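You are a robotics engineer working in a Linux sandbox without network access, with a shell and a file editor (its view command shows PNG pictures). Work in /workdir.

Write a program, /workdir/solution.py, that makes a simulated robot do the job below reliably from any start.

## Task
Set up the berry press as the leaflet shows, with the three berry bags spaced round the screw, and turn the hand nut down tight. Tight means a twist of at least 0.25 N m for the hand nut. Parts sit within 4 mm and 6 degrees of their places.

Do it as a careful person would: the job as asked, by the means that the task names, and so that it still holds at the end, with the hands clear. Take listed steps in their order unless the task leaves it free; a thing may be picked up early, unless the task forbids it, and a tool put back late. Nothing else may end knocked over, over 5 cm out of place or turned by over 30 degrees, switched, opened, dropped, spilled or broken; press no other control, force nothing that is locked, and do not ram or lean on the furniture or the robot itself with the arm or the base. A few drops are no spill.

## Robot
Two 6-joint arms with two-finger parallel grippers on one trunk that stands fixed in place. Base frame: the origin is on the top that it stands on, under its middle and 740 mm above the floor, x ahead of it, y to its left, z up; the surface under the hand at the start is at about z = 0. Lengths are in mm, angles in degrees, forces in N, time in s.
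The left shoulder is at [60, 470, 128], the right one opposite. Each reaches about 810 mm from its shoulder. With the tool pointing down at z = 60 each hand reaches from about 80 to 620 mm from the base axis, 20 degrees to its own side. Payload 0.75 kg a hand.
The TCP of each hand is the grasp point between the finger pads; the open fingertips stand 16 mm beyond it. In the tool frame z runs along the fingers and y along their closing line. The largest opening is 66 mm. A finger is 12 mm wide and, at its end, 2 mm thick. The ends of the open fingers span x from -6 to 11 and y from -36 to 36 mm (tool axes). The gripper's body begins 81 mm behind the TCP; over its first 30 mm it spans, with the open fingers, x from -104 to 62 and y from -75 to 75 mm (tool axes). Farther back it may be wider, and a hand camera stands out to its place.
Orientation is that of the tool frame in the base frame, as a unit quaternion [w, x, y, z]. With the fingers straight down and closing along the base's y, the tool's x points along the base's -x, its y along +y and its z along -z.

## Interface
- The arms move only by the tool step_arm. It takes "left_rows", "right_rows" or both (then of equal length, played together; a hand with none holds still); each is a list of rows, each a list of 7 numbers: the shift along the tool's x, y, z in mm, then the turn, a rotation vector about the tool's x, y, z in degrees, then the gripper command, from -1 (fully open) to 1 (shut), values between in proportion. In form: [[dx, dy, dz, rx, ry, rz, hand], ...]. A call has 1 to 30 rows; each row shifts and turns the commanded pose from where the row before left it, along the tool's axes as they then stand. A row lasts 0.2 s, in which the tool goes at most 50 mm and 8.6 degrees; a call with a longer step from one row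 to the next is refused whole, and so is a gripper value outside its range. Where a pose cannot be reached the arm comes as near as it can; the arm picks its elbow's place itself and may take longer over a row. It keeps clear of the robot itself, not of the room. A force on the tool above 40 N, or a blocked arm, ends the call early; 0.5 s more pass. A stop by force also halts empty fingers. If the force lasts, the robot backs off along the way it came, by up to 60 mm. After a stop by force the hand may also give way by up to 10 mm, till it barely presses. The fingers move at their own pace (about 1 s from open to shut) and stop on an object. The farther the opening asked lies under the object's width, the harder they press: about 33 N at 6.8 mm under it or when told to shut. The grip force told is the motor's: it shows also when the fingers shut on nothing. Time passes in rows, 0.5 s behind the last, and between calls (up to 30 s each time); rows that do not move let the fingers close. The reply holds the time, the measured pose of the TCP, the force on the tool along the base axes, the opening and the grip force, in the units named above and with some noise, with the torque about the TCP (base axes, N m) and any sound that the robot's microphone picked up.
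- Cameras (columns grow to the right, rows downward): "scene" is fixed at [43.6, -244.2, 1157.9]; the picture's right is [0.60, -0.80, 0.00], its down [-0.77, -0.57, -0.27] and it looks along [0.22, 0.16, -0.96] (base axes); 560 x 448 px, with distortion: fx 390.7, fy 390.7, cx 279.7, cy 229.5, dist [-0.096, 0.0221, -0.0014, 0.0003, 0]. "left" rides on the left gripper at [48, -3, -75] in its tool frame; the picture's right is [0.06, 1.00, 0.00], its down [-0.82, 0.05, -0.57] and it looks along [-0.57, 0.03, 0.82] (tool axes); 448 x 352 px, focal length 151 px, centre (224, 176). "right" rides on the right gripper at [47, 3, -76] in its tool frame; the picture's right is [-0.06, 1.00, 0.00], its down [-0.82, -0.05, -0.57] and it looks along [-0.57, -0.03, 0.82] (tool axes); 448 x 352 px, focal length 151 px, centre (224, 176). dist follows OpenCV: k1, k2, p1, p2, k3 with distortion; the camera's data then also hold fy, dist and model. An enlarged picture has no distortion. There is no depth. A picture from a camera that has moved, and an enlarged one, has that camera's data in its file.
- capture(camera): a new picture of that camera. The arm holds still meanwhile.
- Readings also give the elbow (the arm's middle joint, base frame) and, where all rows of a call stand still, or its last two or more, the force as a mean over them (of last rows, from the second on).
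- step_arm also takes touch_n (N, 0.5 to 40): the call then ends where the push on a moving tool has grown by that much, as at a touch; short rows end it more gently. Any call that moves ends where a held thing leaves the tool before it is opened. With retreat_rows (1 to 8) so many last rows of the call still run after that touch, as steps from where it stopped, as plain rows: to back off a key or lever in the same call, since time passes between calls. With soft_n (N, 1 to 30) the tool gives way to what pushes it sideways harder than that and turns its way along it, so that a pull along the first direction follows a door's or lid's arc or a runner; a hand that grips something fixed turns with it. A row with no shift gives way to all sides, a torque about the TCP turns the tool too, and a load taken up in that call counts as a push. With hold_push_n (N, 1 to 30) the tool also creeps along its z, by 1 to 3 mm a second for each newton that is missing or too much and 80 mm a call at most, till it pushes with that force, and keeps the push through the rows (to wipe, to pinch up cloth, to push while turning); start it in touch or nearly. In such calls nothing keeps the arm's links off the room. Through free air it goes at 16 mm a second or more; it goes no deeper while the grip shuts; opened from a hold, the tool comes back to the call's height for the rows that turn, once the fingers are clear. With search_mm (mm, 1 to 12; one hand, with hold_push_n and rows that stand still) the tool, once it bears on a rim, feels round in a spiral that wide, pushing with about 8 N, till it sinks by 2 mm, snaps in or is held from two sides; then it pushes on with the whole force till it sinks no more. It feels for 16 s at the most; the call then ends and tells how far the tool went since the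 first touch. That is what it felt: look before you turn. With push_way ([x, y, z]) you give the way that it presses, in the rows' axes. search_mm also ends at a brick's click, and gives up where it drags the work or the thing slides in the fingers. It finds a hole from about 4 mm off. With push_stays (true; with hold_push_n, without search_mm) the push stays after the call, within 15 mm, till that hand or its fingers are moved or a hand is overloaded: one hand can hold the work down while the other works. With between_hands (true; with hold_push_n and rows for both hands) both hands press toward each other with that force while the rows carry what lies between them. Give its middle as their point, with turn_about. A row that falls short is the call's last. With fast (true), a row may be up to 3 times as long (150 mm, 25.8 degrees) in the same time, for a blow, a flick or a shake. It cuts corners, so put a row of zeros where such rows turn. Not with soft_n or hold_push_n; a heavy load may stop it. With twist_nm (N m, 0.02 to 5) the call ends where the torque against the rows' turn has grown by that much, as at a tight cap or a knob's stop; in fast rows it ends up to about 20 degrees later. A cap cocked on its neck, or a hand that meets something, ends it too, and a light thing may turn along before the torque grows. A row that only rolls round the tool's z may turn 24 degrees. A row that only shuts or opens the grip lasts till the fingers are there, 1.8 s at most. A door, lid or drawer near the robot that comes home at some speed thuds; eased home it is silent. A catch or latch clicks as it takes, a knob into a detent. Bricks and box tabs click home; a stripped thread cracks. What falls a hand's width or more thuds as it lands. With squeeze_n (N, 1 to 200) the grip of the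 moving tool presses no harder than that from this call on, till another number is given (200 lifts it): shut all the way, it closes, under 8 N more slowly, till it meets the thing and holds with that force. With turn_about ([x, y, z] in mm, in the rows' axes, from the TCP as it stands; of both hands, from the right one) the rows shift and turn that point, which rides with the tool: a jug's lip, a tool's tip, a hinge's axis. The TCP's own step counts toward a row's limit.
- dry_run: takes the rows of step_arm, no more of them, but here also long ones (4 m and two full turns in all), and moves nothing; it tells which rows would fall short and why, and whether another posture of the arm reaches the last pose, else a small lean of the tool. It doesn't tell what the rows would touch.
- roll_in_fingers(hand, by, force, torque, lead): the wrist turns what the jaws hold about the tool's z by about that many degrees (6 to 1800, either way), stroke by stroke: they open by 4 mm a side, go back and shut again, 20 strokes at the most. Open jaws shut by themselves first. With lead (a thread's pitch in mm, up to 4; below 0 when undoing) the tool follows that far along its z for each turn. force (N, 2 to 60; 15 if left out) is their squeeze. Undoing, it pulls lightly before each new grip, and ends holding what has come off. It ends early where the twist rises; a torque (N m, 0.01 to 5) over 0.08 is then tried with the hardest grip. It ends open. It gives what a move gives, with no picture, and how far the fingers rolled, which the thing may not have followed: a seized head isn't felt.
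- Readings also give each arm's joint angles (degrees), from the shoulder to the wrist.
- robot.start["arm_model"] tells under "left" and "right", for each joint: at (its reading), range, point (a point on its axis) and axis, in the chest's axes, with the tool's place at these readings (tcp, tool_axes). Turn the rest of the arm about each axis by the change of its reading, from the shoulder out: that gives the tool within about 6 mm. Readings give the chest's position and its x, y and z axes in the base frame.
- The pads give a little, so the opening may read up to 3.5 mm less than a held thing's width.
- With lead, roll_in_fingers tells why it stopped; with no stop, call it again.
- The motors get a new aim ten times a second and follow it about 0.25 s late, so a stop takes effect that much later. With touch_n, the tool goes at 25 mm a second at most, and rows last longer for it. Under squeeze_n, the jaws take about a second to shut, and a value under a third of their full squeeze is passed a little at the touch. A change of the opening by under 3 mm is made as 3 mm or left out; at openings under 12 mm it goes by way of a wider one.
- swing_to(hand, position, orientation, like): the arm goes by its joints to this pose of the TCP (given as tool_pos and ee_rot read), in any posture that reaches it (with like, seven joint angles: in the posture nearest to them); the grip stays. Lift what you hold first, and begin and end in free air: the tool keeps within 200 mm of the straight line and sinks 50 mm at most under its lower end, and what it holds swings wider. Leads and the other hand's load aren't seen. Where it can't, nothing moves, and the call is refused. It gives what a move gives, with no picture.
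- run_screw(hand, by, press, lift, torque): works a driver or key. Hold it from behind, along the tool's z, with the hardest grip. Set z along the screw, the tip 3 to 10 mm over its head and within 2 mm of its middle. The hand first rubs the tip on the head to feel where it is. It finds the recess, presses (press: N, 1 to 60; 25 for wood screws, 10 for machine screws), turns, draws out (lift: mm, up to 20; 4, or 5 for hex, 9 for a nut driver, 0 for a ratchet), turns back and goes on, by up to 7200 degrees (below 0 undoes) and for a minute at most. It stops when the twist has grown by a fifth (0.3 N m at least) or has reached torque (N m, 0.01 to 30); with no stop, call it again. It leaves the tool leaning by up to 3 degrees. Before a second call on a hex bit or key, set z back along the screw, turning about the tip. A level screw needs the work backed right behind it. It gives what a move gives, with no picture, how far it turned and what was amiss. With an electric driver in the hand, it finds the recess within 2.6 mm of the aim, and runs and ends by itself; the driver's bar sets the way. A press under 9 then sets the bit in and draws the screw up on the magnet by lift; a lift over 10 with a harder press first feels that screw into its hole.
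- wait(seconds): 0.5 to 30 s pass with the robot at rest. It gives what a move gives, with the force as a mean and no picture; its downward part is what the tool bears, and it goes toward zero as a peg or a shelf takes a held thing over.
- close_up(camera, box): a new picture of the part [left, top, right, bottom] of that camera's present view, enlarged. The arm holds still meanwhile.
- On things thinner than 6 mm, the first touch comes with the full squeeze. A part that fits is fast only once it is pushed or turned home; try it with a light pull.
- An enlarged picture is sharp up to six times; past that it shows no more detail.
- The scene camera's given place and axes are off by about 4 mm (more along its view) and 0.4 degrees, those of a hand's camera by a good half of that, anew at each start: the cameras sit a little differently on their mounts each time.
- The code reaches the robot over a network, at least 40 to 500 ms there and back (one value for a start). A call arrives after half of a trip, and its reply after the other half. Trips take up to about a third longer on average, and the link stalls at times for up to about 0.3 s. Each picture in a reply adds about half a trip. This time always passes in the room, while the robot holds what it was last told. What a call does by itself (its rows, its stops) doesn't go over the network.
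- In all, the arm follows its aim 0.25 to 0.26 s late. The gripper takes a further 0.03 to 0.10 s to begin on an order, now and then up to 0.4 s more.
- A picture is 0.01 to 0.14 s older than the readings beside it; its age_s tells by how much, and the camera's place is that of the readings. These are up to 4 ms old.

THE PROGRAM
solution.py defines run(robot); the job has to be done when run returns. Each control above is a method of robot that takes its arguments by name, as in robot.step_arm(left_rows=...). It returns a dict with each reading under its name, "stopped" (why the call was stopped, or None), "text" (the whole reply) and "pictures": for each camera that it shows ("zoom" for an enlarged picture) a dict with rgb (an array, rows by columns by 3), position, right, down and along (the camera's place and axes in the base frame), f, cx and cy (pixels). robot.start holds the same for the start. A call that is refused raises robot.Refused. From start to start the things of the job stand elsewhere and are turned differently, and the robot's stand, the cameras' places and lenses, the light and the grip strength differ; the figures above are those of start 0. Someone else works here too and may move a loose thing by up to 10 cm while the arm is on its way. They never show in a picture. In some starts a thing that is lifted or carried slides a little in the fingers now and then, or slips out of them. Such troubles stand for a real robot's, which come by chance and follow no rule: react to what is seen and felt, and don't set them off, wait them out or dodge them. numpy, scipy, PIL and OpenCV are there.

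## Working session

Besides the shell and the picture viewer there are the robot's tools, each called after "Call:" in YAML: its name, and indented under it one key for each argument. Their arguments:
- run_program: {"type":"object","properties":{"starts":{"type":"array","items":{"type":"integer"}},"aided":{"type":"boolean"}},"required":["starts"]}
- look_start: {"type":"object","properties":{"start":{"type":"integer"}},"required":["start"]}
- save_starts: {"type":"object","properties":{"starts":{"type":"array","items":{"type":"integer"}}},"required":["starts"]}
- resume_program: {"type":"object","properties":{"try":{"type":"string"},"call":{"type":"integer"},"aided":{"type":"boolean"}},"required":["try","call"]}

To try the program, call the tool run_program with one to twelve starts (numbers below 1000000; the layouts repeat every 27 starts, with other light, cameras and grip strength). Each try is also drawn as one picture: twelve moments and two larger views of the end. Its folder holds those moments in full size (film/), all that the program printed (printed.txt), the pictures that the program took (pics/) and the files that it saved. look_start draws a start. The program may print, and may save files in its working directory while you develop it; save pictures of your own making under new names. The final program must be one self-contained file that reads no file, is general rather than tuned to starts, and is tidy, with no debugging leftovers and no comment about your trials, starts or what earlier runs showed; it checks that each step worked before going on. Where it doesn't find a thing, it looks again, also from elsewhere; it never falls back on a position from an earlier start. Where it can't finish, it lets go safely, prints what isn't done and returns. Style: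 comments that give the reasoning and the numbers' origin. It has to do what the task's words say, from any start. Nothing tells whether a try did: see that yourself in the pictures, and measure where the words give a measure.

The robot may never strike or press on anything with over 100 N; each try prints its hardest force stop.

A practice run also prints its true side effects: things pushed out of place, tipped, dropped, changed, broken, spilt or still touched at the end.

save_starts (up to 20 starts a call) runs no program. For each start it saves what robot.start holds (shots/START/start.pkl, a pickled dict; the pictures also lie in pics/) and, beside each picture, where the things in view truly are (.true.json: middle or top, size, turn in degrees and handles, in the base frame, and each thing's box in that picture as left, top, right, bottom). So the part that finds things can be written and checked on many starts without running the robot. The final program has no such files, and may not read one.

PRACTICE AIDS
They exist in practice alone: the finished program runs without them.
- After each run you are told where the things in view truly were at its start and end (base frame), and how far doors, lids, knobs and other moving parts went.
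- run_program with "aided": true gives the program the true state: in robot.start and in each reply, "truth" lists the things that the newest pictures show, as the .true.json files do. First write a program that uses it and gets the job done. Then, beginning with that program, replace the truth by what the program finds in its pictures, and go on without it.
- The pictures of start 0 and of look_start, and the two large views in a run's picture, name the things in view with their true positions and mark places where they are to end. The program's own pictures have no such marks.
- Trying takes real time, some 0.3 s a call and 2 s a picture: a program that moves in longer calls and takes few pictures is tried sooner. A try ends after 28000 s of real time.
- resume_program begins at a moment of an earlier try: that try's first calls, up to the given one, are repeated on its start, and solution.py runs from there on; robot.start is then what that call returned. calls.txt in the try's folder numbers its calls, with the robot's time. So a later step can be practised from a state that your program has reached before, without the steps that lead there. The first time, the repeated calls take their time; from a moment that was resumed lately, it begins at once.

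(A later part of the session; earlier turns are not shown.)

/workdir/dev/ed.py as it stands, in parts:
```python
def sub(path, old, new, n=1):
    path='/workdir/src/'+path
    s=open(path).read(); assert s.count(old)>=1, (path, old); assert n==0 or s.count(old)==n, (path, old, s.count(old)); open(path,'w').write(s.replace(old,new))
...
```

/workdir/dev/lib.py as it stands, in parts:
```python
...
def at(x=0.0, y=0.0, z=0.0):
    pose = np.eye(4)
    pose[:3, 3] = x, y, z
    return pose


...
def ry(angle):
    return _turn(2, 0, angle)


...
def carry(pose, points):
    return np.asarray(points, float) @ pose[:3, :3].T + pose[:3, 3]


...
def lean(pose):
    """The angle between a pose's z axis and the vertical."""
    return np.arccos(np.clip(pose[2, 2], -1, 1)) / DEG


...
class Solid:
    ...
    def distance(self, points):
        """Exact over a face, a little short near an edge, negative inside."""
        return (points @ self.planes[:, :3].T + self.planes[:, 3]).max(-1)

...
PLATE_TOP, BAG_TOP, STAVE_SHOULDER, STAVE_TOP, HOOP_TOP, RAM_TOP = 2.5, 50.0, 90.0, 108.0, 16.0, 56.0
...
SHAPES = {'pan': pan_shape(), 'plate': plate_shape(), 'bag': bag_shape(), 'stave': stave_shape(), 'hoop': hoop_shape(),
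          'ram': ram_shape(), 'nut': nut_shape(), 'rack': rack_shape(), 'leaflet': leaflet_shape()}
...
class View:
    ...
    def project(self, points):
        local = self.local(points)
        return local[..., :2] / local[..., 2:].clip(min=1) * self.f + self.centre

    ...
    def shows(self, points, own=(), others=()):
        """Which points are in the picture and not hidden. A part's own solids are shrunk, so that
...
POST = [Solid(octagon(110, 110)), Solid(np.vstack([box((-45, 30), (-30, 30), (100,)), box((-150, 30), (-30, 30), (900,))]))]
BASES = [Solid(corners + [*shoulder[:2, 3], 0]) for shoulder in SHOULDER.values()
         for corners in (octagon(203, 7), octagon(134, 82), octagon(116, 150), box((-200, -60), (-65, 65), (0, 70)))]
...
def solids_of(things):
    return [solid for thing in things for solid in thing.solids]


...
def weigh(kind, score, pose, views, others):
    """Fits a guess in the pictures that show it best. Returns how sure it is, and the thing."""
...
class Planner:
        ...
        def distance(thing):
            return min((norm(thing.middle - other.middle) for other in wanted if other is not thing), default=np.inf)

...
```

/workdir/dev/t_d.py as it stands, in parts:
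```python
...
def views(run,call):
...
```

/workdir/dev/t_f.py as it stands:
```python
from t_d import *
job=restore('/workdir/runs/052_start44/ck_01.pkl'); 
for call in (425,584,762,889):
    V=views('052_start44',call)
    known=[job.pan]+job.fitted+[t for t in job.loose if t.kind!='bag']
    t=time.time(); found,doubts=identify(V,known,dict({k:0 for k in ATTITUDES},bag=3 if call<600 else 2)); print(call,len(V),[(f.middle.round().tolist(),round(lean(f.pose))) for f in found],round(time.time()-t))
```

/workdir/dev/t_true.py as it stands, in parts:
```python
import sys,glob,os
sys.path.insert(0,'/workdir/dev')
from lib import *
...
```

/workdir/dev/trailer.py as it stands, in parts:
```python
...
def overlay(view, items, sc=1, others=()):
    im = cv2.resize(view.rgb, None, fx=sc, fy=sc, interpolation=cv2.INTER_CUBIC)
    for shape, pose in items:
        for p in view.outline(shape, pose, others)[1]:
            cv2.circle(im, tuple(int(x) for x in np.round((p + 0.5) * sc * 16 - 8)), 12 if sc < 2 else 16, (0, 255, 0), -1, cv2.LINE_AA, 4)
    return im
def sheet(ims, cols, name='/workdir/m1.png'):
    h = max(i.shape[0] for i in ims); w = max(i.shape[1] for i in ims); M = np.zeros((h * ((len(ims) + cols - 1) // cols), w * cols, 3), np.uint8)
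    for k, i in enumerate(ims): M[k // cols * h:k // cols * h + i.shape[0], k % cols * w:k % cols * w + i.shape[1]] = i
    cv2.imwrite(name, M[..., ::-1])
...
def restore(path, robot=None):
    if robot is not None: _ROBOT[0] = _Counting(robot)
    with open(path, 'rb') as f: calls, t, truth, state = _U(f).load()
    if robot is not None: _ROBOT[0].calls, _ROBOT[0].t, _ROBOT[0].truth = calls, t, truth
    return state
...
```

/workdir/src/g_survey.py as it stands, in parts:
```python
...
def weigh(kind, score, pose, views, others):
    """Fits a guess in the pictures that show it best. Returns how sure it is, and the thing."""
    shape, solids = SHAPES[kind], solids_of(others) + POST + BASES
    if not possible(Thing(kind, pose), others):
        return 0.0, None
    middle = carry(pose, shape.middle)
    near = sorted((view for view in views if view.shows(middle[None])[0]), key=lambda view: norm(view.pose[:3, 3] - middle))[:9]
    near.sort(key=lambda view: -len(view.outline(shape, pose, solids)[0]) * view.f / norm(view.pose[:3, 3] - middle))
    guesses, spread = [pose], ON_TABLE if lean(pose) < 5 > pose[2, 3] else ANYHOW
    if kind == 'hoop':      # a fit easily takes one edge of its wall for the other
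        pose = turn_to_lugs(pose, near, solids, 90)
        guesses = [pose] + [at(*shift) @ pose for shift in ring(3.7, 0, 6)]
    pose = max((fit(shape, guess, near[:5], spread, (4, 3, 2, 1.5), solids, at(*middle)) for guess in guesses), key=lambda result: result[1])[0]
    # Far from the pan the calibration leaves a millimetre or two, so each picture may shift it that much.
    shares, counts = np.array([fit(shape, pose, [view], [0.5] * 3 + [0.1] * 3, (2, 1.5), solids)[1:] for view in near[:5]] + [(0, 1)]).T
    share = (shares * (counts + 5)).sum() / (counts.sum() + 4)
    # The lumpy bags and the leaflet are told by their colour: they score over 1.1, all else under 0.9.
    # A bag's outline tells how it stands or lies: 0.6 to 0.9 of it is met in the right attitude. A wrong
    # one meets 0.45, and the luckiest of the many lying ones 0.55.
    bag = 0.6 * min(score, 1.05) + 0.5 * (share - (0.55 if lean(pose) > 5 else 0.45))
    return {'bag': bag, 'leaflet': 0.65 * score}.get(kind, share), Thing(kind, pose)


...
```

```bash
cd /workdir && cat src/h_plan.py
```

```text
# ---------------------------------------------------------------- grips and places

PAD = np.array([3, 0, 9.0])     # the middle of the fingertips' faces, in the tool frame
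HOVER = 55                      # so far above a grip the fingertips clear the part, and the camera sees it


class Grip:
    """A way to hold a part: the tool's pose in the part's frame. With no tilt the fingers point down
    the part's z; with a tilt they lean toward `azimuth`, and above 0 the camera is then underneath."""

    def __init__(self, point, azimuth, tilt, width, cost=0.0, room=2.0, play=17):
        self.pose = at(*point) @ rz(azimuth) @ ry(180 - tilt) @ at(*-PAD)
        self.width, self.cost, self.room = width, cost + abs(tilt) / 10 + (tilt < 0), room
        self.opening, self.release = min(width + play, OPEN), np.clip(width + 10, 13, OPEN)
        self.name = (np.round(point).tolist(), azimuth, tilt, play)  #DBG

    def opening_for(self, thing, pan):
        """In the press there is little room, so the fingers open no wider than they do to let go."""
        return min(self.opening, self.release) if over(pan, thing) else self.opening


STEEP, FLAT = (0, 10, 20, 30, -10, -20, -30), (45, 60, 75, 90, -45, -60, -75, -90)
LAST_RESORT = 36        # the cost of a grip that serves only to get a fallen part out of a tight place
GRIPS = {
    # Tilted, so that the screw comes up through the hub beside the gripper's body.
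    'plate': [Grip((0, 0, 13.5), 0, tilt, 25, abs(tilt - 42) / 8) for tilt in (35, 42, 50, 57)],
    'bag': [Grip((0, 0, 31), 0, tilt, 43) for tilt in STEEP + (45, -45)] + [Grip((0, 0, 26), 0, tilt, 43) for tilt in (60, 90)],
    # By the wide faces, high enough to keep the inner finger above the bags. One that lies flat shows
    # only its narrow faces, and the fingertips must stay off the table. Lower down where the top is hemmed in.
    'stave': [Grip((0, 0, 79), 90, tilt, 14) for tilt in STEEP] + [Grip((0, 0, 79), 0, tilt, 33, 6) for tilt in (0, 25, -25)]
             + [Grip((0, 0, z), 90, tilt, 14, cost) for tilt in FLAT for z, cost in ((79, 0), (52, 4))]
             + [Grip((-4.5 * np.sign(tilt), 0, z), 0, tilt, 33, cost) for tilt in FLAT for z, cost in ((72, 1), (50, 5))],
    # By the wall, where the inner finger comes between two tenons; best with a lug just before the camera.
    'hoop': [Grip(carry(rz(angle), [74.1, 0, 11.5]), angle + side, tilt, 4.2, 0 if angle / side == 0.4 else 12, -0.5)
             for angle in (-72, -36, 36, 72) for side in (-90, 90) for tilt in (0, 10, 20, -10, -20)]
            + [Grip(carry(rz(angle), [74.1, 0, 11.5]), angle + side, tilt, 4.2, LAST_RESORT + 0.1, -0.5)
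               for angle in range(21, 160, 2) for side in (-90, 90) for tilt in (0, 15)],
    'ram': [Grip((0, 0, 46), 0, tilt, 38) for tilt in STEEP + (40, 50)],
    'nut': [Grip((0, 0, 17), 0, tilt, 58) for tilt in (0, 7, 14, 21, 28, 40)]}
for tilt, side in itertools.product((45, 67, 90, 113, 135), (-1, 1)):
    GRIPS['bag'].append(Grip((-4 * side, 0, 25), 0, side * tilt, 43, LAST_RESORT, 0, 9))
    for z in (12, 30, 50, 80):
        GRIPS['stave'] += [Grip((0, -14 * side, z), 90, side * tilt, 14, LAST_RESORT + abs(z - 46) / 10, 0, 9),
                           Grip((-5 * side, 0, z), 0, side * tilt, 33, LAST_RESORT + abs(z - 46) / 10, 0, 9)]
# The turns about its z that leave a part the same.
TWINS = {'plate': turns(360, 15), 'bag': turns(360, 15), 'stave': turns(360, 180), 'hoop': turns(360, 180),
         'ram': turns(360, 15), 'nut': turns(360, 90)}


class Seat:
    """Where a part is to go: its pose, how far it slides in after the first touch, and the points
    (in its own axes) that it passes on the way there. From the last of them the camera looks."""

    def __init__(self, kind, pose, depth=0.0, ways=((0, 0, 30),), in_press=True):
        self.kind, self.pose, self.depth, self.in_press = kind, pose, depth, in_press
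        self.ways = [at(*pose[:3, :3] @ way if in_press else way) for way in ways]
        self.twins = turns(360, 15) if kind == 'nut' or not in_press and lean(pose) < 5 else TWINS[kind]
        # All the shifts from the seat that the hand has to reach; the nut's include its strokes.
        self.shifts = self.ways + [at(z=z) for z in np.linspace(max(ways[-1][2], HOVER), 0, 4)]
        if kind == 'nut' and in_press:
            self.shifts += [pose @ at(z=-14) @ rz(angle) @ inv(pose) for angle in (0, -35, -70, -105)]
            self.shifts.append(at(z=HOVER + 14) @ self.shifts[-1])


def seats(kind, pan):
    """The places that the leaflet shows. Bags and staves come in from outside, so the arm need not reach
    over their neighbours. A bag's middle is 35.5 mm out: 1 mm off the plate's hub, 3 mm off the staves."""
    if kind == 'bag':
        return [Seat(kind, pan @ rz(120 * k) @ at(35.5, 0, PAN_TOP + PLATE_TOP), 0, [(25, 0, 60), (4, 0, 22)]) for k in range(3)]
    if kind == 'stave':
        return [Seat(kind, pan @ rz(36 * k) @ at(SOCKET_RADIUS, 0, SOCKET_FLOOR), PAN_TOP - SOCKET_FLOOR, [(28, 0, 55), (0, 0, 32)])
                for k in range(10)]
    if kind == 'hoop':
        return [Seat(kind, pan @ at(z=SOCKET_FLOOR + STAVE_SHOULDER) @ rz(90), STAVE_TOP - STAVE_SHOULDER, [(0, 0, 70), (0, 0, 34)])]
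    z = {'plate': PAN_TOP, 'ram': PAN_TOP + PLATE_TOP + BAG_TOP, 'nut': SCREW_TOP - 2.6}[kind]     # the nut: on the screw's tip
    return [Seat(kind, pan @ at(z=z), SCREW_TOP - z, [(0, 0, SCREW_TOP - z + 22)])]


def over(pan, thing):
    return norm((thing.middle - pan.pose[:3, 3])[:2]) < 110


def space_among(arm, things, but=None, gap=OPEN, load=()):
    return Space(arm, solids_of(thing for thing in things if thing is not but) + walls(things), gap, load)


def strain(space, tools, least):
    """What it costs to pass these tool poses: infinite if one is out of reach or nearly touches
    something, and more the tighter it gets or the nearer the arm comes to being stretched."""
    postures = []
    for tool in tools:
        postures.append(inverse(space.shoulder, tool))
        if not allowed(postures[-1]) or abs(postures[-1] - postures[-2:][0]).max() > 55:
            return np.inf
    room = 12.0
    for q in postures:
        room = space.clearance(q, room)
        if room < least:
            return np.inf
    postures = np.array(postures)
    margin = np.minimum(postures - LOWEST, HIGHEST - postures).min(0)
    crowding = max(0, 25 - min(space.elbow_room(tool) for tool in tools))
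    return ((12 - room) / 4) ** 2 + (crowding / 8) ** 2 + (((20 - margin).clip(min=0) / 12) ** 2).sum() + abs(postures[:, 5]).max() / 300


class Move:
    """One arm takes a thing, with one grip, to a seat. `start` and `end` are the thing's poses."""

    def __init__(self, cost, arm, thing, grip, start, seat, end):
        self.cost, self.arm, self.thing, self.grip = cost, arm, thing, grip
        self.start, self.seat, self.end = start, seat, end
        self.passing = False        # whether the thing is to go on from that seat


class Planner:
    """Finds the easiest moves while nothing on the table changes. It shuns the tool poses that have failed."""

    def __init__(self, arms, things, failures=()):
        self.arms, self.things, self.failures, self.memory = arms, things, failures, {}
        self.limit = np.inf     # the most that one move may cost

    def _easiest(self, arm, grip, where, but, gap, poses, shifts):
        if (arm, grip, where) not in self.memory:
            if (arm, but, gap) not in self.memory:
                self.memory[arm, but, gap] = space_among(arm, self.things, but, gap)
            costs = [strain(self.memory[arm, but, gap], [shift @ pose @ grip.pose for shift in shifts], grip.room)
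                     + 8 * sum(who is arm and norm(to_step(inv(tool) @ pose @ grip.pose)) < 22 for who, tool in self.failures)
                     for pose in poses]
            self.memory[arm, grip, where] = min(costs), poses[np.argmin(costs)]
        return self.memory[arm, grip, where]

    def taking(self, arm, grip, thing, but=None):
        return self._easiest(arm, grip, thing, but or thing, grip.opening_for(thing, self.things[0]),
                             [thing.pose @ twin for twin in TWINS[thing.kind]], [at(z=z) for z in (HOVER, 0, 18, 36)])

    def putting(self, arm, grip, seat, but):
        return self._easiest(arm, grip, seat, None if seat.in_press else but, grip.release,
                             [seat.pose @ twin for twin in seat.twins], seat.shifts)

    def direct(self, things, seats, but=None):
        """The easiest move of one of the things to one of the seats, or None."""
        best = None
        for grip in sorted(GRIPS[things[0].kind], key=lambda grip: grip.cost) if things and seats else ():
            for arm, thing in itertools.product(self.arms, things):
                if grip.cost > (best.cost if best else self.limit) or grip.cost > LAST_RESORT and seats[0].in_press:
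                    return best
                first, start = self.taking(arm, grip, thing, but)
                for seat in seats if first < np.inf else ():
                    second, end = self.putting(arm, grip, seat, but or thing)
                    if grip.cost + first + second < (best.cost if best else self.limit):
                        best = Move(grip.cost + first + second, arm, thing, grip, start, seat, end)
        return best

    def spots(self, thing, count, lying=False, shun=()):
        """Free places on the table where a thing can stand or lie, the roomiest in the arms' common reach first."""
        attitudes = turns(360, 45, RESTS[thing.kind][0]) + turns(360, 45, RESTS[thing.kind][-1]) if lying else [np.eye(4)]
        grid = np.mgrid[130:500:30, -420:421:30, 20:21].reshape(3, -1).T
        solids = solids_of(other for other in self.things if other is not thing) + POST + BASES
        size = max(norm(carry(attitudes[0], solid.corners)[:, :2], axis=1).max() for solid in thing.shape.solids)
        room = np.min([solid.distance(grid) for solid in solids], 0) - size
        reach = np.max([norm(grid[:, :2] - arm.shoulder[:2, 3], axis=1) for arm in self.arms], 0)
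        places = []
        for k in np.argsort(reach.clip(min=480) - 2 * room.clip(max=60)):
            if room[k] > 18 and all(norm(grid[k] - place) > 50 for place in places) and all(norm(grid[k] - other.middle) > 170 for other in shun):
                places.append(grid[k])
        return [Seat(thing.kind, at(*place[:2]) @ attitude, in_press=False) for place in places[:count] for attitude in attitudes]

    def relay(self, things, seats, stops):
        """The first of two moves, by way of one of the stops, for the other arm or another grip to go on from."""
        best = None
        for stop in stops:
            first = self.direct(things, [stop])
            second = first and self.direct([Thing(stop.kind, first.end)], seats, first.thing)
            if second and (not best or first.cost + second.cost < best.cost):
                best, first.cost, first.passing = first, first.cost + second.cost, True
        return best

    def toward(self, things, seats):
        """Fallen parts go first, as they need much room beside their seat. Then the hardest seat is
        served, while its neighbours are still empty; if need be, by way of the table."""
        moves = [self.direct([thing for thing in things if not thing.passing], [seat]) for seat in seats]
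        hard, passing = [seat for seat, move in zip(seats, moves) if not move], [thing for thing in things if thing.passing]
        return (self.direct(passing, hard) or self.direct(passing, seats)
                or self.direct([thing for thing in things if lean(thing.pose) > 5], seats)
                or hard and things and self.relay(things, hard, self.spots(things[0], 12))
                or max(filter(None, moves), key=lambda move: move.cost, default=None))

    def shift(self, things, seats):
        """Lays a fallen part in the open, turned so that it can be set upright from there."""
        for thing in things:
            stops = self.spots(thing, 3, lying=True) if thing.kind in RESTS and lean(thing.pose) > 5 else []
            move = self.relay([thing], seats, stops) or self.relay([thing], self.spots(thing, 3), stops)
            if move:
                return move
        return None

    def remove(self, things, shun):
        """Takes the first of these things that can be had out of the way."""
        for thing in things:
            move = self.direct([thing], self.spots(thing, 12, shun=shun))
            if move or thing.kind in RESTS and (move := self.direct([thing], self.spots(thing, 3, True, shun))):
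                return move
        return None

    def choose(self, loose, seats):
        """The next move toward filling these seats, or None. What is astray in the press goes first. Two easy
        moves are better than an awkward one. Where a part cannot be had at all, its neighbours make room."""
        kind, pan = seats[0].kind, self.things[0]
        free = [thing for thing in loose if thing.kind in GRIPS and possible(Thing(thing.kind, at(z=8) @ thing.pose), set(loose) - {thing})]
        astray = [thing for thing in loose if over(pan, thing)]
        wanted = [thing for thing in astray if thing.kind == kind] or [thing for thing in loose if thing.kind == kind]
        things = [thing for thing in wanted if thing in free]
        strays = [thing for thing in astray if thing in free and thing.kind != kind]

        def distance(thing):
            return min((norm(thing.middle - other.middle) for other in wanted if other is not thing), default=np.inf)

        neighbours = sorted((thing for thing in free if distance(thing) < 150), key=distance)
        for self.limit in (22, 35, 65, np.inf):
            move = self.remove(strays, [pan]) or self.toward(things, seats)
            if not move and self.limit > 22:
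                move = self.shift(things, seats) or self.remove(neighbours, wanted)
            if move:
                return move
        return None
```

```bash
cd /workdir && sed -n 1,240p src/i_job.py
```

```text
# ---------------------------------------------------------------- the job

STEPS = {'plate': 1, 'bag': 3, 'stave': 10, 'hoop': 1, 'ram': 1, 'nut': 1}      # in the leaflet's order
SQUEEZE = {'bag': 4}        # N; berries bruise from about 7 N on
PITCH = 2.0                 # of the screw
TIGHT = 0.42                # N m over the free nut's reading: 0.25 is asked, and the grip cams out near 0.9


def screwed(pose, angle):
    """The nut's pose when it has been turned down by an angle."""
    return pose @ rz(-angle) @ at(z=-PITCH * angle / 360)


def in_place(kind, pose, place):
    """4 mm and 6 degrees are allowed, and a look is good to 1 mm and 1 degree. From above, it tells heights less well."""
    off = to_step(inv(place) @ pose)
    yaw = wrap(bearing((inv(place) @ pose)[:, 0]), 180) if kind in ('stave', 'hoop') else 0
    return norm(off[:2]) < 3 and abs(off[2]) < 4.5 and np.hypot(lean(pose), yaw) < 4.5


class Job:
    def __init__(self, robot):
        self.robot, self.arms = robot, [Arm(robot, side) for side in ('left', 'right')]
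        self.pan, self.fitted, self.loose, self.seats = None, [], [], {}
        self.working = None     # the one arm that isn't parked
        self.move = None        # its present or last move
        self.held = None        # the thing in its hand
        self.hold = None        # that thing's pose in the tool frame
        self.attempt = None     # the arm and the tool pose that are being tried
        self.failures = []      # those at which something went wrong
        self.free_twists = [0.12]       # N m that the joints' friction shows while the nut runs freely
        self.stalled = 0        # moves and searches since the job last got further
        self.tight = False

    @property
    def things(self):
        return [self.pan] + self.fitted + self.loose

    def use(self, arm):
        """One arm works at a time; the other is folded up over its base."""
        if self.working not in (None, arm):
            solids = solids_of(self.things) + walls(self.things) if self.loose else UNSURVEYED
            self.working.follow(Space(self.working, solids, self.working.gap).route(self.working.q, PARKED))
        self.working = arm

    def nearer_arm(self, place):
        return min(self.arms, key=lambda arm: norm(place - arm.shoulder[:3, 3]))

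    def prepare(self):
        for arm in self.arms:
            arm.synchronise()
            arm.follow([PARKED])
        calibration = Calibration(self.arms)
        for arm in self.arms:
            self.use(arm)
            calibrate(calibration, arm)
        self.pan = Thing('pan', calibration.spout())
        log('rms', np.sqrt((calibration.misses() ** 2).mean(0)), calibration.values, to_step(self.pan.pose))  #DBG
        self.seats = {kind: seats(kind, self.pan.pose) for kind in STEPS}
        self.survey()
        checkpoint('00', self)  #DBG

    def follow_pan(self, views):
        """The pan isn't fixed. If it has been pushed, its places and all in them have gone along."""
        sureness, pose = locate_in_views(self.pan, views, solids_of(self.fitted), 25)
        shift = at(*pose[:2, 3]) @ rz(bearing(pose[:, 0])) @ inv(self.pan.pose)
        log('  pan again %.2f' % sureness, to_step(inv(self.pan.pose) @ pose))  #DBG
        if sureness > SURE and norm(to_step(inv(self.pan.pose) @ shift @ self.pan.pose)) > 2:
            for thing in [self.pan] + self.fitted:
                thing.put(shift @ thing.pose)
            for seat in itertools.chain(*self.seats.values()):
                seat.pose = shift @ seat.pose

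    def has_left(self, thing, views):
        """Whether a fitted part is seen to be gone or off its place. Before that is believed, it gets
        looks of its own, as the fingers may have hidden it."""
        for second in (False, True):
            if second:
                views += closer_looks(self.working, thing.middle)
            sureness, pose = locate_in_views(thing, views, solids_of(other for other in [self.pan] + self.fitted if other is not thing), 10)
            log('  still %.2f' % sureness, to_step(inv(thing.pose) @ pose))  #DBG
            if sureness > SURE and in_place(thing.kind, pose, thing.seat.pose):
                return False
        return 0 < sureness < DOUBTFUL or sureness > SURE

    def inspect_press(self, kind):
        """Looks over the press after a mishap in a step. Returns the parts that stand in it, but
        off their places, and the pictures."""
        self.use(self.nearer_arm(self.pan.middle))
        views, astray = closer_looks(self.working, self.pan.middle), []
        self.follow_pan(views)
        for thing in [thing for thing in self.fitted if thing.kind == kind and self.has_left(thing, views)]:
            self.fitted.remove(thing)
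            self.loose.append(thing)
        for seat in self.missing(kind):
            if self.move and seat is self.move.seat:
                views += closer_looks(self.working, seat.pose[:3, 3])
            elif not any(over(self.pan, thing) for thing in self.loose):
                continue
            sureness, pose = locate_astray(kind, seat.pose, views, solids_of([self.pan] + self.fitted + astray))
            log('  in press %.2f' % sureness, to_step(inv(seat.pose) @ pose), true_miss(kind, pose)); [keep('press', view, kind, pose) for view in views]  #DBG
            if sureness > SURE and in_place(kind, pose, seat.pose):
                self.fitted.append(Thing(kind, pose, seat))
            elif sureness > SURE and possible(Thing(kind, at(z=8) @ pose), astray):
                astray.append(Thing(kind, pose))
        return astray, views

    def survey(self, astray=(), views=()):
        """Finds all that is not yet in its place. What is missing is sought again from other places."""
        self.loose, astray, views = [], list(astray), list(views)
        known = [self.pan] + self.fitted + astray
        wanted = {kind: count - sum(thing.kind == kind for thing in known) for kind, count in STEPS.items()}
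        wanted.update(rack=1, leaflet=1)
        visited, best = [], []
        for shift in (0, None, 11, None, None):
            if shift is not None:
                for arm in sorted(self.arms, key=lambda arm: arm is not self.working):
                    self.use(arm)
                    views += tour(arm, shift - 4 * (self.stalled % 3))
            found, doubts = identify(views, known, wanted)
            log('survey', len(found), 'of', sum(wanted.values()), np.round(doubts).tolist())  #DBG
            best, fresh = max(found, best, key=len), 0
            for place in doubts:
                if fresh < 5 and all(norm(place - seen) > 45 for seen in visited):
                    self.use(self.nearer_arm(place))
                    views += closer_looks(self.working, place)
                    visited.append(place)
                    fresh += 1
            if not fresh and len(best) == sum(wanted.values()):
                break
        self.loose = astray + best
        for view in views: keep('survey', view)  #DBG
        log('things', *['%s %s' % (thing.kind, thing.middle.round()) for thing in self.loose])  #DBG

    # ------------------------------------------------------------ moving one part

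    def others(self, thing):
        return solids_of(other for other in self.things if other is not thing)

    def travel(self, tool):
        """Takes the working arm, and what it holds, round all else to a pose."""
        arm, load = self.working, ()
        if self.held:
            load = carry(self.hold, np.vstack([self.held.shape.edges[::4, :3], *(solid.corners[::3] for solid in self.held.shape.solids)]))
        space = space_among(arm, self.things, self.held, max(arm.gap, arm.opening), load)
        arm.follow(space.route(arm.q, inverse(arm.shoulder, tool)), 0.8 if self.held else 1.0)

    def rise(self, least, most):
        """Lifts the tool straight up, as far between these heights as the arm's reach allows."""
        arm = self.working
        space = space_among(arm, self.things, self.held, arm.gap)
        need, height = min(8, space.clearance(arm.q) - 1), least
        while height < most and space.free(inverse(arm.shoulder, at(z=height + 10) @ arm.pose), need):
            height += 10
        arm.line(at(z=height) @ arm.pose, pace=0.45)

    def find(self, thing, reach):
        """Looks at a thing at rest from where the hand is, and corrects its pose."""
        view = self.working.look_at(thing, reach)
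        sureness, pose = locate(thing, view, self.others(thing), reach)
        log('  found %.2f' % sureness, to_step(inv(thing.pose) @ pose), true_miss(thing.kind, pose)); keep('find', view, thing.kind, pose)  #DBG
        if sureness < 0.5:
            raise Trouble(f'the {thing.kind} is not seen where it should be')
        thing.put(pose)

    def reach_round(self, thing, grip):
        """Brings the open fingers down round a thing, after a look from just above it."""
        arm = self.working
        arm.opening = grip.opening_for(thing, self.pan)
        self.travel(at(z=HOVER) @ thing.pose @ grip.pose)
        self.find(thing, 14)
        tool = thing.pose @ grip.pose
        arm.line(at(z=HOVER - 10) @ tool, at(z=12) @ tool, pace=0.45)
        arm.come_down(tool, PAD)

    def holds(self, grip):
        """The pads give, so the opening reads up to 3.5 mm under the width; on nothing it reads 0."""
        return max(grip.width - 5, 1.5) < self.working.gap < grip.width + 3

    def shut(self, thing, grip):
        arm = self.working
        arm.set_opening(0, SQUEEZE.get(thing.kind, 200))
        log('  gap', arm.gap, arm.reply[arm.side + '_finger_force'], arm.miss(thing.pose @ grip.pose, PAD))  #DBG
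        if not self.holds(grip):
            raise Trouble(f'the fingers shut to {arm.gap:.0f} mm on the {thing.kind}')
        self.hold = inv(grip.pose)

    def take(self, move):
        arm, thing = move.arm, move.thing
        self.use(arm)
        self.move, self.attempt = move, (arm, move.start @ move.grip.pose)
        thing.put(move.start)
        self.reach_round(thing, move.grip)
        self.shut(thing, move.grip)
        # The jaws have centred the part between them; across that, it sits as the hand has missed it.
        self.hold = at(*-arm.miss(thing.pose @ move.grip.pose, PAD) @ arm.pose[:3, :3] * [1, 0, 1]) @ self.hold
        self.held = thing
        self.rise(HOVER - 10, 125)

    def actual_grip(self):
        """The grip as the part now sits in the fingers."""
        grip = copy.copy(self.move.grip)
        grip.pose, grip.room = inv(self.hold), grip.room - 1.5
        return grip

    def look_at_load(self):
        """Sees how the part sits in the fingers, and that the hand can still bring it home like that."""
        arm, thing, move = self.working, self.held, self.move
        if not self.holds(move.grip):
            raise Trouble(f'the {thing.kind} is no longer in the fingers')
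        thing.put(arm.pose @ self.hold)
        view = arm.look_at(thing, 14)
        thing.put(view.tool @ self.hold)
        sureness, pose = locate_held(thing, view, view.tool @ at(*PAD))
        log('  in hand %.2f' % sureness, to_step(inv(view.tool @ at(*PAD)) @ pose @ inv(self.hold) @ at(*PAD)), true_miss(thing.kind, pose)); keep('hand', view, thing.kind, pose, self.hold)  #DBG
        if sureness < 0.45:
            raise Trouble(f'the {thing.kind} is not seen well in the fingers')
        # A bag's lumps fake shifts of a millimetre or two; a true slide is longer.
        if thing.kind != 'bag' or norm(carry(pose, thing.shape.middle) - thing.middle) > 3.5:
            self.hold = inv(view.tool) @ pose
            thing.put(pose)
        if norm(to_step(self.hold @ move.grip.pose)) > 8:
            space = space_among(arm, self.things, thing, move.grip.release)
            if strain(space, [shift @ move.end @ inv(self.hold) for shift in move.seat.shifts], move.grip.room - 1.5) == np.inf:
                raise Trouble(f'the {thing.kind} has slid too far in the fingers')

    def look_at_pan(self, point):
        """How the pan is shifted against what the readings say, seen from here."""
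        view = self.working.look(point, 75)
        pose, share, count = fit(SHAPES['pan'], self.pan.pose, [view], [2, 2, 2, 0.3, 0.3, 0.3], (3, 2, 1, 0.8), self.others(self.pan), at(*point))
        shift = pose @ inv(self.pan.pose)
        log('  pan %.2f %d' % (share, count), to_step(at(*-point) @ shift @ at(*point))[:3])  #DBG
        return shift if share > 0.55 and count > 30 else np.eye(4)

    def enter(self, seat, end):
        """Gets the held part's foot into its socket or onto the screw. The chamfers are too blunt to guide
        it and dragging would swing it in the fingers, so it is lifted and tried again along a spiral."""
        arm, mouth = self.working, at(z=seat.depth) @ end
```

```bash
cd /workdir && sed -n 241,460p src/i_job.py
```

```text
        for count in range(12):
            aside = carry(rz(137.5 * count), [0.7 * np.sqrt(count), 0, 0])
            arm.dip(at(*aside) @ mouth @ inv(self.hold), self.hold[:3, 3], min(8, seat.depth + 1.5))
            log('  entry', self.miss(mouth))  #DBG
            if self.start_thread(end) if seat.kind == 'nut' else self.miss(mouth)[2] < -4:
                return
            arm.line(at(z=18) @ mouth @ inv(self.hold), pace=0.25)
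            self.look_at_load()
        raise Trouble(f'the {seat.kind} does not go into its place')

    def miss(self, pose):
        """How far the held part's foot is from a pose."""
        return self.working.miss(pose @ inv(self.hold), self.hold[:3, 3])

    def put(self, seat, end):
        arm, thing = self.working, self.held
        self.travel(seat.ways[0] @ end @ inv(self.hold))
        self.attempt = arm, end @ self.move.grip.pose
        self.look_at_load()
        arm.line(*(way @ end @ inv(self.hold) for way in seat.ways), pace=0.4)
        self.look_at_load()
        if seat.in_press:
            end = self.look_at_pan(carry(end, [0, 0, min(seat.depth, 20)])) @ end
        if not seat.depth:
            arm.dip(end @ inv(self.hold), self.hold[:3, 3], 2)
        else:
            self.enter(seat, end)
            if seat.kind == 'nut':
                end = screwed(end, 90)
            arm.line(at(z=-2) @ end @ inv(self.hold), pace=0.2)
        log('  seated', self.miss(end))  #DBG
        if self.miss(end)[2] > 4:
            raise Trouble(f'the {thing.kind} stays {self.miss(end)[2]:.0f} mm above its place')
        arm.set_opening(self.move.grip.release)
        self.held = None
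        thing.put(end)
        self.rise(HOVER, HOVER)
        self.find(thing, 10)
        if seat.in_press and in_place(seat.kind, thing.pose, end):
            self.loose.remove(thing)
            self.fitted.append(thing)
            thing.put(end)
        elif seat.in_press:
            self.note(f'the {thing.kind} is off its place and will be set anew')

    # ------------------------------------------------------------ the nut

    def stroke(self, pose, angle, pace=0.75, **options):
        """Takes the hand round the screw, as the nut would go from this pose."""
        arm = self.working
        arm.follow([inverse(arm.shoulder, screwed(pose, part) @ inv(self.hold)) for part in np.linspace(0, angle, 10)[1:]], pace, **options)

    def start_thread(self, end):
        """Gives the nut its first quarter turn and then a light pull. Tells whether the thread holds it."""
        arm = self.working
        self.stroke(at(z=-2) @ end, 90)
        low = arm.pose
        with suppress(Trouble):
            arm.line(at(z=11) @ low, pace=0.2)
        log('  tug', (arm.pose - low)[:3, 3], arm.reply[arm.side + '_wrist_force'], arm.reply['stopped'])  #DBG
        return (arm.pose - low)[2, 3] < 5

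    def centre_nut(self):
        """Takes the nut as seen onto the screw's axis. Returns how far into the hand's stroke its wings stand."""
        nut, end = self.fitted[-1], self.move.end
        angle = -bearing((inv(end) @ nut.pose)[:, 0])
        nut.put(at(z=nut.pose[2, 3] - end[2, 3]) @ end @ rz(-angle))
        return angle

    def reach_round_nut(self):
        """Comes from free air to the pair of wings that leaves the longest stroke. A stop leaves the
        commanded pose up to 12 mm from the reading, so it is set anew first."""
        nut, angle = self.fitted[-1], self.centre_nut()
        nut.put(nut.pose @ rz(90 * round((angle - 35) / 90)))
        self.working.synchronise()
        self.reach_round(nut, self.move.grip)

    def run_down(self):
        """Quarter turns by the wings' tips, till the twist rises. A look before each one gives their
        place and the nut's progress."""
        arm, nut, grip = self.working, self.fitted[-1], self.move.grip
        for _ in range(40):     # 13 mm of thread take 26 strokes
            angle = max(90 - self.centre_nut(), 10)
            pose = at(z=2) @ nut.pose       # the hand sags by about 2 mm in a stroke
            if norm(arm.miss(pose @ grip.pose, PAD)) > 6:
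                raise Trouble("the hand has strayed from the nut's wings")
            self.shut(nut, grip)
            try:
                self.stroke(pose, angle, twist_nm=0.38)     # friction alone swings the reading by 0.3
            except Trouble:
                log('  stop', arm.reply['stopped'], arm.twist)  #DBG
                nut.put(screwed(nut.pose, -bearing((inv(pose) @ arm.pose @ self.hold)[:, 0])))
                return
            self.free_twists.append(arm.twist)
            arm.set_opening(OPEN)
            self.stroke(screwed(pose, angle), -90, 1.0)
            nut.put(screwed(nut.pose, angle) @ rz(90))
            self.find(nut, 6)
        raise Trouble('the nut does not come down')

    def wrench(self):
        """Turns on in steps of 2.5 degrees, about 0.08 N m each, reading the twist at rest. Returns the most that it reached."""
        arm, nut, most = self.working, self.fitted[-1], 0.0
        self.centre_nut()
        self.shut(nut, self.move.grip)
        for count in range(12):
            self.stroke(screwed(at(z=1) @ nut.pose, 2.5 * count + 1.5), 1, 0.3)
            twist = arm.twist - np.median(self.free_twists)
            log('    wrench %.2f' % twist, arm.gap)  #DBG
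            most = max(most, twist)
            if most > TIGHT or twist + 0.1 < most > 0.75 * TIGHT:       # tight, or the fingers begin to slip
                break
        return most

    def tighten(self):
        """The joints' friction alone can stop a stroke, so the twist is then built up slowly from a new grip."""
        arm, (ram, nut) = self.move.arm, self.fitted[-2:]
        self.use(arm)
        self.reach_round_nut()
        self.run_down()
        arm.set_opening(OPEN)
        self.rise(HOVER, HOVER)
        self.reach_round_nut()
        log('  nut above ram %.1f' % (nut.pose[2, 3] - ram.pose[2, 3] - RAM_TOP))  #DBG
        if nut.pose[2, 3] > ram.pose[2, 3] + RAM_TOP + 4:
            raise Trouble('a stroke was stopped with the nut still above the ram')
        if self.wrench() < 0.75 * TIGHT:
            raise Trouble('a stroke was stopped, but the nut is not tight yet')
        self.tight = True

    # ------------------------------------------------------------ the steps, and what goes wrong in them

    def note(self, mishap):
        print(f'Mishap: {mishap}.')
        log('MISHAP', mishap)  #DBG

    def missing(self, kind):
        taken = [thing.seat for thing in self.fitted]
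        return [seat for seat in self.seats[kind] if seat not in taken]

    def advance(self, kind):
        """Makes one move toward filling the seats of this kind."""
        move = Planner(self.arms, self.things, self.failures).choose(self.loose, self.missing(kind))
        if not move:
            self.stalled += 2       # the survey has been thorough, so another one is unlikely to help
            raise Trouble(f'no {kind} is found that an arm can bring to its place')
        log('MOVE', move.thing.kind, move.thing.middle.round(), move.arm.side, move.grip.name, self.seats[kind].index(move.seat) if move.seat.in_press else move.end[:3, 3], '%.1f' % move.cost, move.passing)  #DBG
        self.take(move)
        move.thing.seat, move.thing.passing = move.seat, move.passing
        self.put(move.seat, move.end)
        self.attempt = None
        checkpoint('%02d' % len(self.fitted), self)  #DBG

    def set_aside(self):
        """Draws the held part out of the press and stands it on the table."""
        arm, thing = self.working, self.held
        self.rise(max(30, self.move.seat.ways[0][2, 3] + self.move.end[2, 3] - (arm.pose @ self.hold)[2, 3]), 0)
        planner = Planner([arm], self.things)
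        for spot in planner.spots(thing, 30):
            cost, end = planner.putting(arm, self.actual_grip(), spot, thing)
            if cost < np.inf:
                self.travel(spot.ways[0] @ end @ inv(self.hold))
                arm.line(end @ inv(self.hold), pace=0.15)
                thing.put(end)
                return

    def let_go(self):
        """Frees the hand and parks the arm."""
        arm = self.working
        if self.held:
            self.held.put(arm.pose @ self.hold)
            with suppress(Trouble):
                if self.holds(self.move.grip):
                    self.set_aside()
            self.held = None
        if self.move and arm is self.move.arm:
            with suppress(Trouble):
                arm.set_opening(max(arm.opening, min(arm.gap + 10, OPEN)))
                self.rise(HOVER if arm.pose[2, 3] < 200 else 0, 100)
        if arm:
            arm.synchronise()
            self.use(None)

    def work(self):
        self.prepare()
        self.carry_on()

    def carry_on(self):
        furthest = 0
        while not self.tight:
            self.stalled = 0 if len(self.fitted) > furthest else self.stalled + 1
            furthest = max(furthest, len(self.fitted))
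            if self.stalled > 12:
                raise Trouble('too many tries have brought nothing')
            try:
                kind = next((kind for kind in STEPS if self.missing(kind)), None)
                self.advance(kind) if kind else self.tighten()
            except Trouble as trouble:
                self.note(trouble)
                self.failures += [self.attempt] if self.attempt else []
                self.let_go()
                if kind:
                    self.survey(*self.inspect_press(kind))


def run(robot):
    robot = _ROBOT[0] = _Counting(robot)  #DBG
    job = Job(robot)
    try:
        job.work()
    except (Trouble, robot.Refused) as trouble:
        left = [kind for kind, count in STEPS.items() if sum(thing.kind == kind for thing in job.fitted) < count]
        print(f"Not done: {', '.join(left + ['tightening the nut'])}. Reason: {trouble}.")
        log('GAVE UP', trouble)  #DBG
    with suppress(Trouble, robot.Refused):
        job.let_go()
    robot.capture(camera='scene'); log('END', job.tight)  #DBG
```

```bash
cd /workdir && cat dev/t_d.py dev/trailer.py dev/x_none.py dev/x_slip.py dev/ed.py | head -220
```

```text
from lib import *
def views(run,call):
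    V=[]
    with open('/workdir/runs/%s/kept.pkl'%run,'rb') as f:
        while True:
            try: t,c,v,e=pickle.load(f)
            except EOFError: break
            if t=='survey' and c==call: V.append(data_view(v))
            if c>call: break
    return V
if __name__=='__main__':
    job=restore('/workdir/runs/052_start30/ck_14.pkl'); known=[job.pan]+job.fitted+[t for t in job.loose]
    ims=[]
    for call in (153,751,1081):
        V=views('052_start30',call); print(call,len(V))
        vol=Volume(V,solids_of(t for t in known if t.kind!='leaflet')+POST+BASES)
        for s,p in vol.peaks('hoop',ATTITUDES['hoop'],3,known):
            w,th=weigh('hoop',s,p,V,known); print('  %.3f %.2f'%(s,w),p[:3,3],bearing(p[:,0]), th.pose[:3,3], bearing(th.pose[:,0]))
            if norm(p[:2,3]-[223,-289])<20:
                mid=th.middle; shape=SHAPES['hoop']; solids=solids_of(known)+POST+BASES
                near = sorted((view for view in V if view.shows(mid[None])[0]), key=lambda view: norm(view.pose[:3, 3] - mid))[:9]
                near.sort(key=lambda view: -len(view.outline(shape, th.pose, solids)[0]) * view.f / norm(view.pose[:3, 3] - mid))
                print([tuple(np.round(fit(shape, th.pose, [view], [0.5] * 3 + [0.1] * 3, (2, 1.5), solids)[1:],2).tolist()) for view in near])
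                ims+=[overlay(v,[(shape,th.pose)]) for v in near[:3]]
    sheet(ims[:6],3)


# ---- development only
import pickle, time, os, sys
np.set_printoptions(precision=2, suppress=True, linewidth=200)
_ROBOT = [None]; _KEPT = []; _T0 = time.time()
class _Counting:
    def __init__(s, robot, calls=0): s._r = robot; s.calls = calls; s.t = 0; s.truth = robot.start.get('truth'); s.start = robot.start; s.Refused = robot.Refused
    def __getattr__(s, name):
        if name.startswith('_'): raise AttributeError(name)
        f = getattr(s._r, name)
        def g(**kw):
            r = f(**kw); s.calls += 1; s.t = r.get('time_s', s.t)
            if getattr(s, '_talk', 0): log('TEXT', name, r['text'][:s._talk])
            if r.get('truth'): s.truth = r['truth']
            for k in r:
                if 'sound' in k or 'hear' in k or 'micro' in k: log('SOUND', k, r[k])
            return r
        return g
def log(*a):
    r = _ROBOT[0]; print('[%d %.0f %.0f]' % ((r.calls, r.t, time.time() - _T0) if r else (0, 0, 0)), *a, flush=True, file=open('log.txt', 'a') if r else sys.stdout)
def view_data(v):
    return dict(jpg=cv2.imencode('.png', v.rgb)[1], **{k: x for k, x in v.__dict__.items() if k not in ('rgb', 'fingers')})
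def data_view(d):
    v = View.__new__(View); v.__dict__.update(d); v.rgb = cv2.imdecode(d['jpg'], 1); del v.jpg
    v.fingers = [s.moved(v.tool) for s in finger_solids(v.gap)] if 'tool' in d else []
    return v
def keep(tag, view, *extra):
    if _ROBOT[0] is None: return
    with open('kept.pkl', 'ab') as f: pickle.dump((tag, _ROBOT[0].calls, view_data(view) if isinstance(view, View) else view, extra), f)
def kept(run):
    out = []
    with open(run + '/kept.pkl', 'rb') as f:
        while True:
            try: t, c, v, e = pickle.load(f)
            except EOFError: return out
            out.append((t, c, data_view(v) if isinstance(v, dict) and 'jpg' in v else v, e))
def overlay(view, items, sc=1, others=()):
    im = cv2.resize(view.rgb, None, fx=sc, fy=sc, interpolation=cv2.INTER_CUBIC)
    for shape, pose in items:
        for p in view.outline(shape, pose, others)[1]:
            cv2.circle(im, tuple(int(x) for x in np.round((p + 0.5) * sc * 16 - 8)), 12 if sc < 2 else 16, (0, 255, 0), -1, cv2.LINE_AA, 4)
    return im
def sheet(ims, cols, name='/workdir/m1.png'):
    h = max(i.shape[0] for i in ims); w = max(i.shape[1] for i in ims); M = np.zeros((h * ((len(ims) + cols - 1) // cols), w * cols, 3), np.uint8)
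    for k, i in enumerate(ims): M[k // cols * h:k // cols * h + i.shape[0], k % cols * w:k % cols * w + i.shape[1]] = i
    cv2.imwrite(name, M[..., ::-1])
def label(im, text):
    im = np.ascontiguousarray(im); cv2.putText(im, text, (3, 13), 0, 0.45, (0, 0, 0), 3); cv2.putText(im, text, (3, 13), 0, 0.45, (255, 255, 0), 1); return im
class _P(pickle.Pickler):
    def persistent_id(s, o): return 'robot' if isinstance(o, _Counting) else None
class _U(pickle.Unpickler):
    def persistent_load(s, i): return _ROBOT[0]
    def find_class(s, m, n): return Job if n == 'SlipJob' and n not in globals() else globals()[n] if n in globals() and (m in ('<run_path>', 'lib', '__main__')) else super().find_class(m, n)
def checkpoint(name, state):
    r = _ROBOT[0]
    if r is None: return
    import types; m = sys.modules[__name__] = types.ModuleType(__name__); m.__dict__.update(globals())
    with open('ck_%s.pkl' % name, 'wb') as f: _P(f).dump((r.calls, r.t, r.truth, state))
    log('CHECKPOINT', name, r.calls)
def restore(path, robot=None):
    if robot is not None: _ROBOT[0] = _Counting(robot)
    with open(path, 'rb') as f: calls, t, truth, state = _U(f).load()
    if robot is not None: _ROBOT[0].calls, _ROBOT[0].t, _ROBOT[0].truth = calls, t, truth
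    return state
def true_miss(kind, pose):
    r = _ROBOT[0]; m = carry(pose, SHAPES[kind].middle)
    ts = [t for t in (r.truth or []) if kind in t['name']] if r else []
    if not ts: return ''
    t = min(ts, key=lambda t: norm(m - t['centre'])); return 'T%s%s' % ((t['centre'] - m).round().astype(int), ' tilt %d/%.0f' % (t['tilt'], lean(pose)) if t['tilt'] > 1 or lean(pose) > 1.5 else '') + (' yaw %.1f' % wrap(t['yaw'] - bearing(pose[:, 0]), 180) if kind == 'hoop' else '')


class SlipJob(Job):
    """Practice only: opens the fingers once or twice while a part is lifted or carried."""
    def prepare(self):
        Job.prepare(self)
        self.rng = np.random.default_rng(int(abs(self.pan.pose[0, 3]) * 1000)); self.count = 0
        self.drops = {int(self.rng.integers(2, 5)): self.rng.random() < 0.5, int(self.rng.integers(8, 19)): self.rng.random() < 0.5}
        log('PLANNED DROPS', self.drops)

    def put(self, seat, end):
        self.count += 1; arm = self.working
        if self.count in self.drops:
            if self.drops[self.count]:
                goal = seat.ways[0] @ end @ inv(self.hold); share = self.rng.uniform(0.3, 1.0)
                tool = arm.pose @ from_step(share * to_step(inv(arm.pose) @ goal)); tool[2, 3] = max(tool[2, 3], goal[2, 3] + 10)
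                with suppress(Trouble):
                    if allowed(inverse(arm.shoulder, tool)): self.travel(tool)
            else:
                h = (arm.pose @ self.hold)[2, 3]
                arm.line(at(z=self.rng.uniform(35, max(h, 40)) - h) @ arm.pose, pace=0.45)
            with suppress(Trouble): arm.line(arm.pose @ ry(self.rng.uniform(-6, 6)), pace=0.4)
            log('DROP', self.held.kind, (arm.pose @ self.hold)[:3, 3])
            arm.set_opening(min(arm.gap + 14, OPEN))
            raise Trouble('dropped on purpose')
        Job.put(self, seat, end)


def run(robot):
    robot = _ROBOT[0] = _Counting(robot)
    job = SlipJob(robot)
    try:
        job.work()
    except (Trouble, robot.Refused) as trouble:
        print('Not done', trouble); log('GAVE UP', trouble)
    with suppress(Trouble, robot.Refused):
        job.let_go()
    robot.capture(camera='scene'); log('END', job.tight)
def sub(path, old, new, n=1):
    path='/workdir/src/'+path
    s=open(path).read(); assert s.count(old)>=1, (path, old); assert n==0 or s.count(old)==n, (path, old, s.count(old)); open(path,'w').write(s.replace(old,new))
def between(path, a, b, new):
    path='/workdir/src/'+path
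    s=open(path).read(); assert s.count(a)==1,(a,s.count(a)); i=s.index(a); j=s.index(b,i) if b else len(s); open(path,'w').write(s[:i]+new+s[j:])
```

```bash
cd /workdir && cp -r src dev/src_052b && python3 - <<'EOF'
import sys; sys.path.insert(0,'/workdir/dev')
from ed import *
sub('g_survey.py', """    # Far from the pan the calibration leaves""", """    points = carry(pose, shape.edges[:, :3])
    if kind == 'bag' and min(points[:, 2].min() - 2 * (lean(pose) > 5), *(solid.distance(points).min() for solid in solids)) > 4:
        return 0.0, None    # it would float: a bag on its head looks much like a raised one
    # Far from the pan the calibration leaves""")
EOF
./build.sh dev/x_none.py && cd dev && time python3 t_f.py
```

```text
2083 solution.py
[0 0 0]   found bag 1.54 0.63 [278.56   5.1   25.4 ] lean 0
425 81 [([138.0, 316.0, 25.0], 0), ([217.0, 74.0, 25.0], 0), ([279.0, 5.0, 25.0], 0)] 34
[0 0 0]   found bag 1.68 0.62 [ 429.3  -359.35   25.5 ] lean 0
584 81 [([138.0, 316.0, 25.0], 0), ([217.0, 74.0, 26.0], 0), ([429.0, -359.0, 26.0], 0)] 31
[0 0 0]   found bag 1.61 0.63 [ 459.16 -361.01   27.47] lean 179
762 81 [([138.0, 316.0, 26.0], 0), ([459.0, -361.0, 27.0], 179)] 37
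[0 0 0]   found bag 1.81 0.74 [ 445.46 -325.02   20.78] lean 94
889 81 [([138.0, 316.0, 25.0], 0), ([445.0, -325.0, 21.0], 94)] 32
real	2m17.189s
user	2m59.826s
sys	0m4.870s
```

```bash
cd /workdir/dev && cat > t_g.py <<'EOF'
from t_d import *
job=restore('/workdir/runs/052_start44/ck_01.pkl'); ims=[]
for call,xy in ((425,(279,5)),(584,(429,-359)),(762,(459,-361)),(762,(138,316))):
    V=views('052_start44',call)
    known=[job.pan]+job.fitted+[t for t in job.loose if t.kind!='bag']
    solids=solids_of(known)+POST+BASES
    res=[]
    for name,pose in (('up',at(*xy)),('down',at(*xy,BAG_TOP)@ry(180))):
        w,th=weigh('bag',1.6,pose,V,known); print(call,name,'%.2f'%w, th.middle if th else None, lean(th.pose) if th else None); res.append(th)
    mid=np.r_[xy,25]
    near = sorted((view for view in V if view.shows(mid[None],others=solids)[0]), key=lambda view: -view.f/norm(view.pose[:3, 3] - mid))[:3]
    for v in near:
        for th in res:
            im=overlay(v,[(SHAPES['bag'],th.pose)] if th else [])
            u,vv=v.project(mid[None])[0]; r=int(45*v.f/norm(v.pose[:3,3]-mid))
            im=np.pad(im,((r,r),(r,r),(0,0)))[int(vv):int(vv)+2*r,int(u):int(u)+2*r]
            ims.append(cv2.resize(im,(220,220)))
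sheet(ims,6)
EOF
time python3 t_g.py
```

```text
425 up 0.63 [278.83   5.1   25.63] 0.009033996294402847
425 down 0.67 [278.54   5.24  25.31] 177.35536202467563
584 up 0.62 [ 429.22 -359.31   25.57] 0.016881393627545732
584 down 0.63 [ 429.02 -359.6    25.38] 178.60621837827156
762 up 0.61 [ 459.28 -360.9    25.43] 0.011814870669427277
762 down 0.61 [ 459.16 -360.88   27.54] 179.2883791071775
762 up 0.81 [137.87 316.02  25.55] 0.014365996361867995
762 down 0.65 [137.68 315.72  21.72] 178.57242992468048
real	0m2.758s
user	0m2.792s
sys	0m0.118s
```

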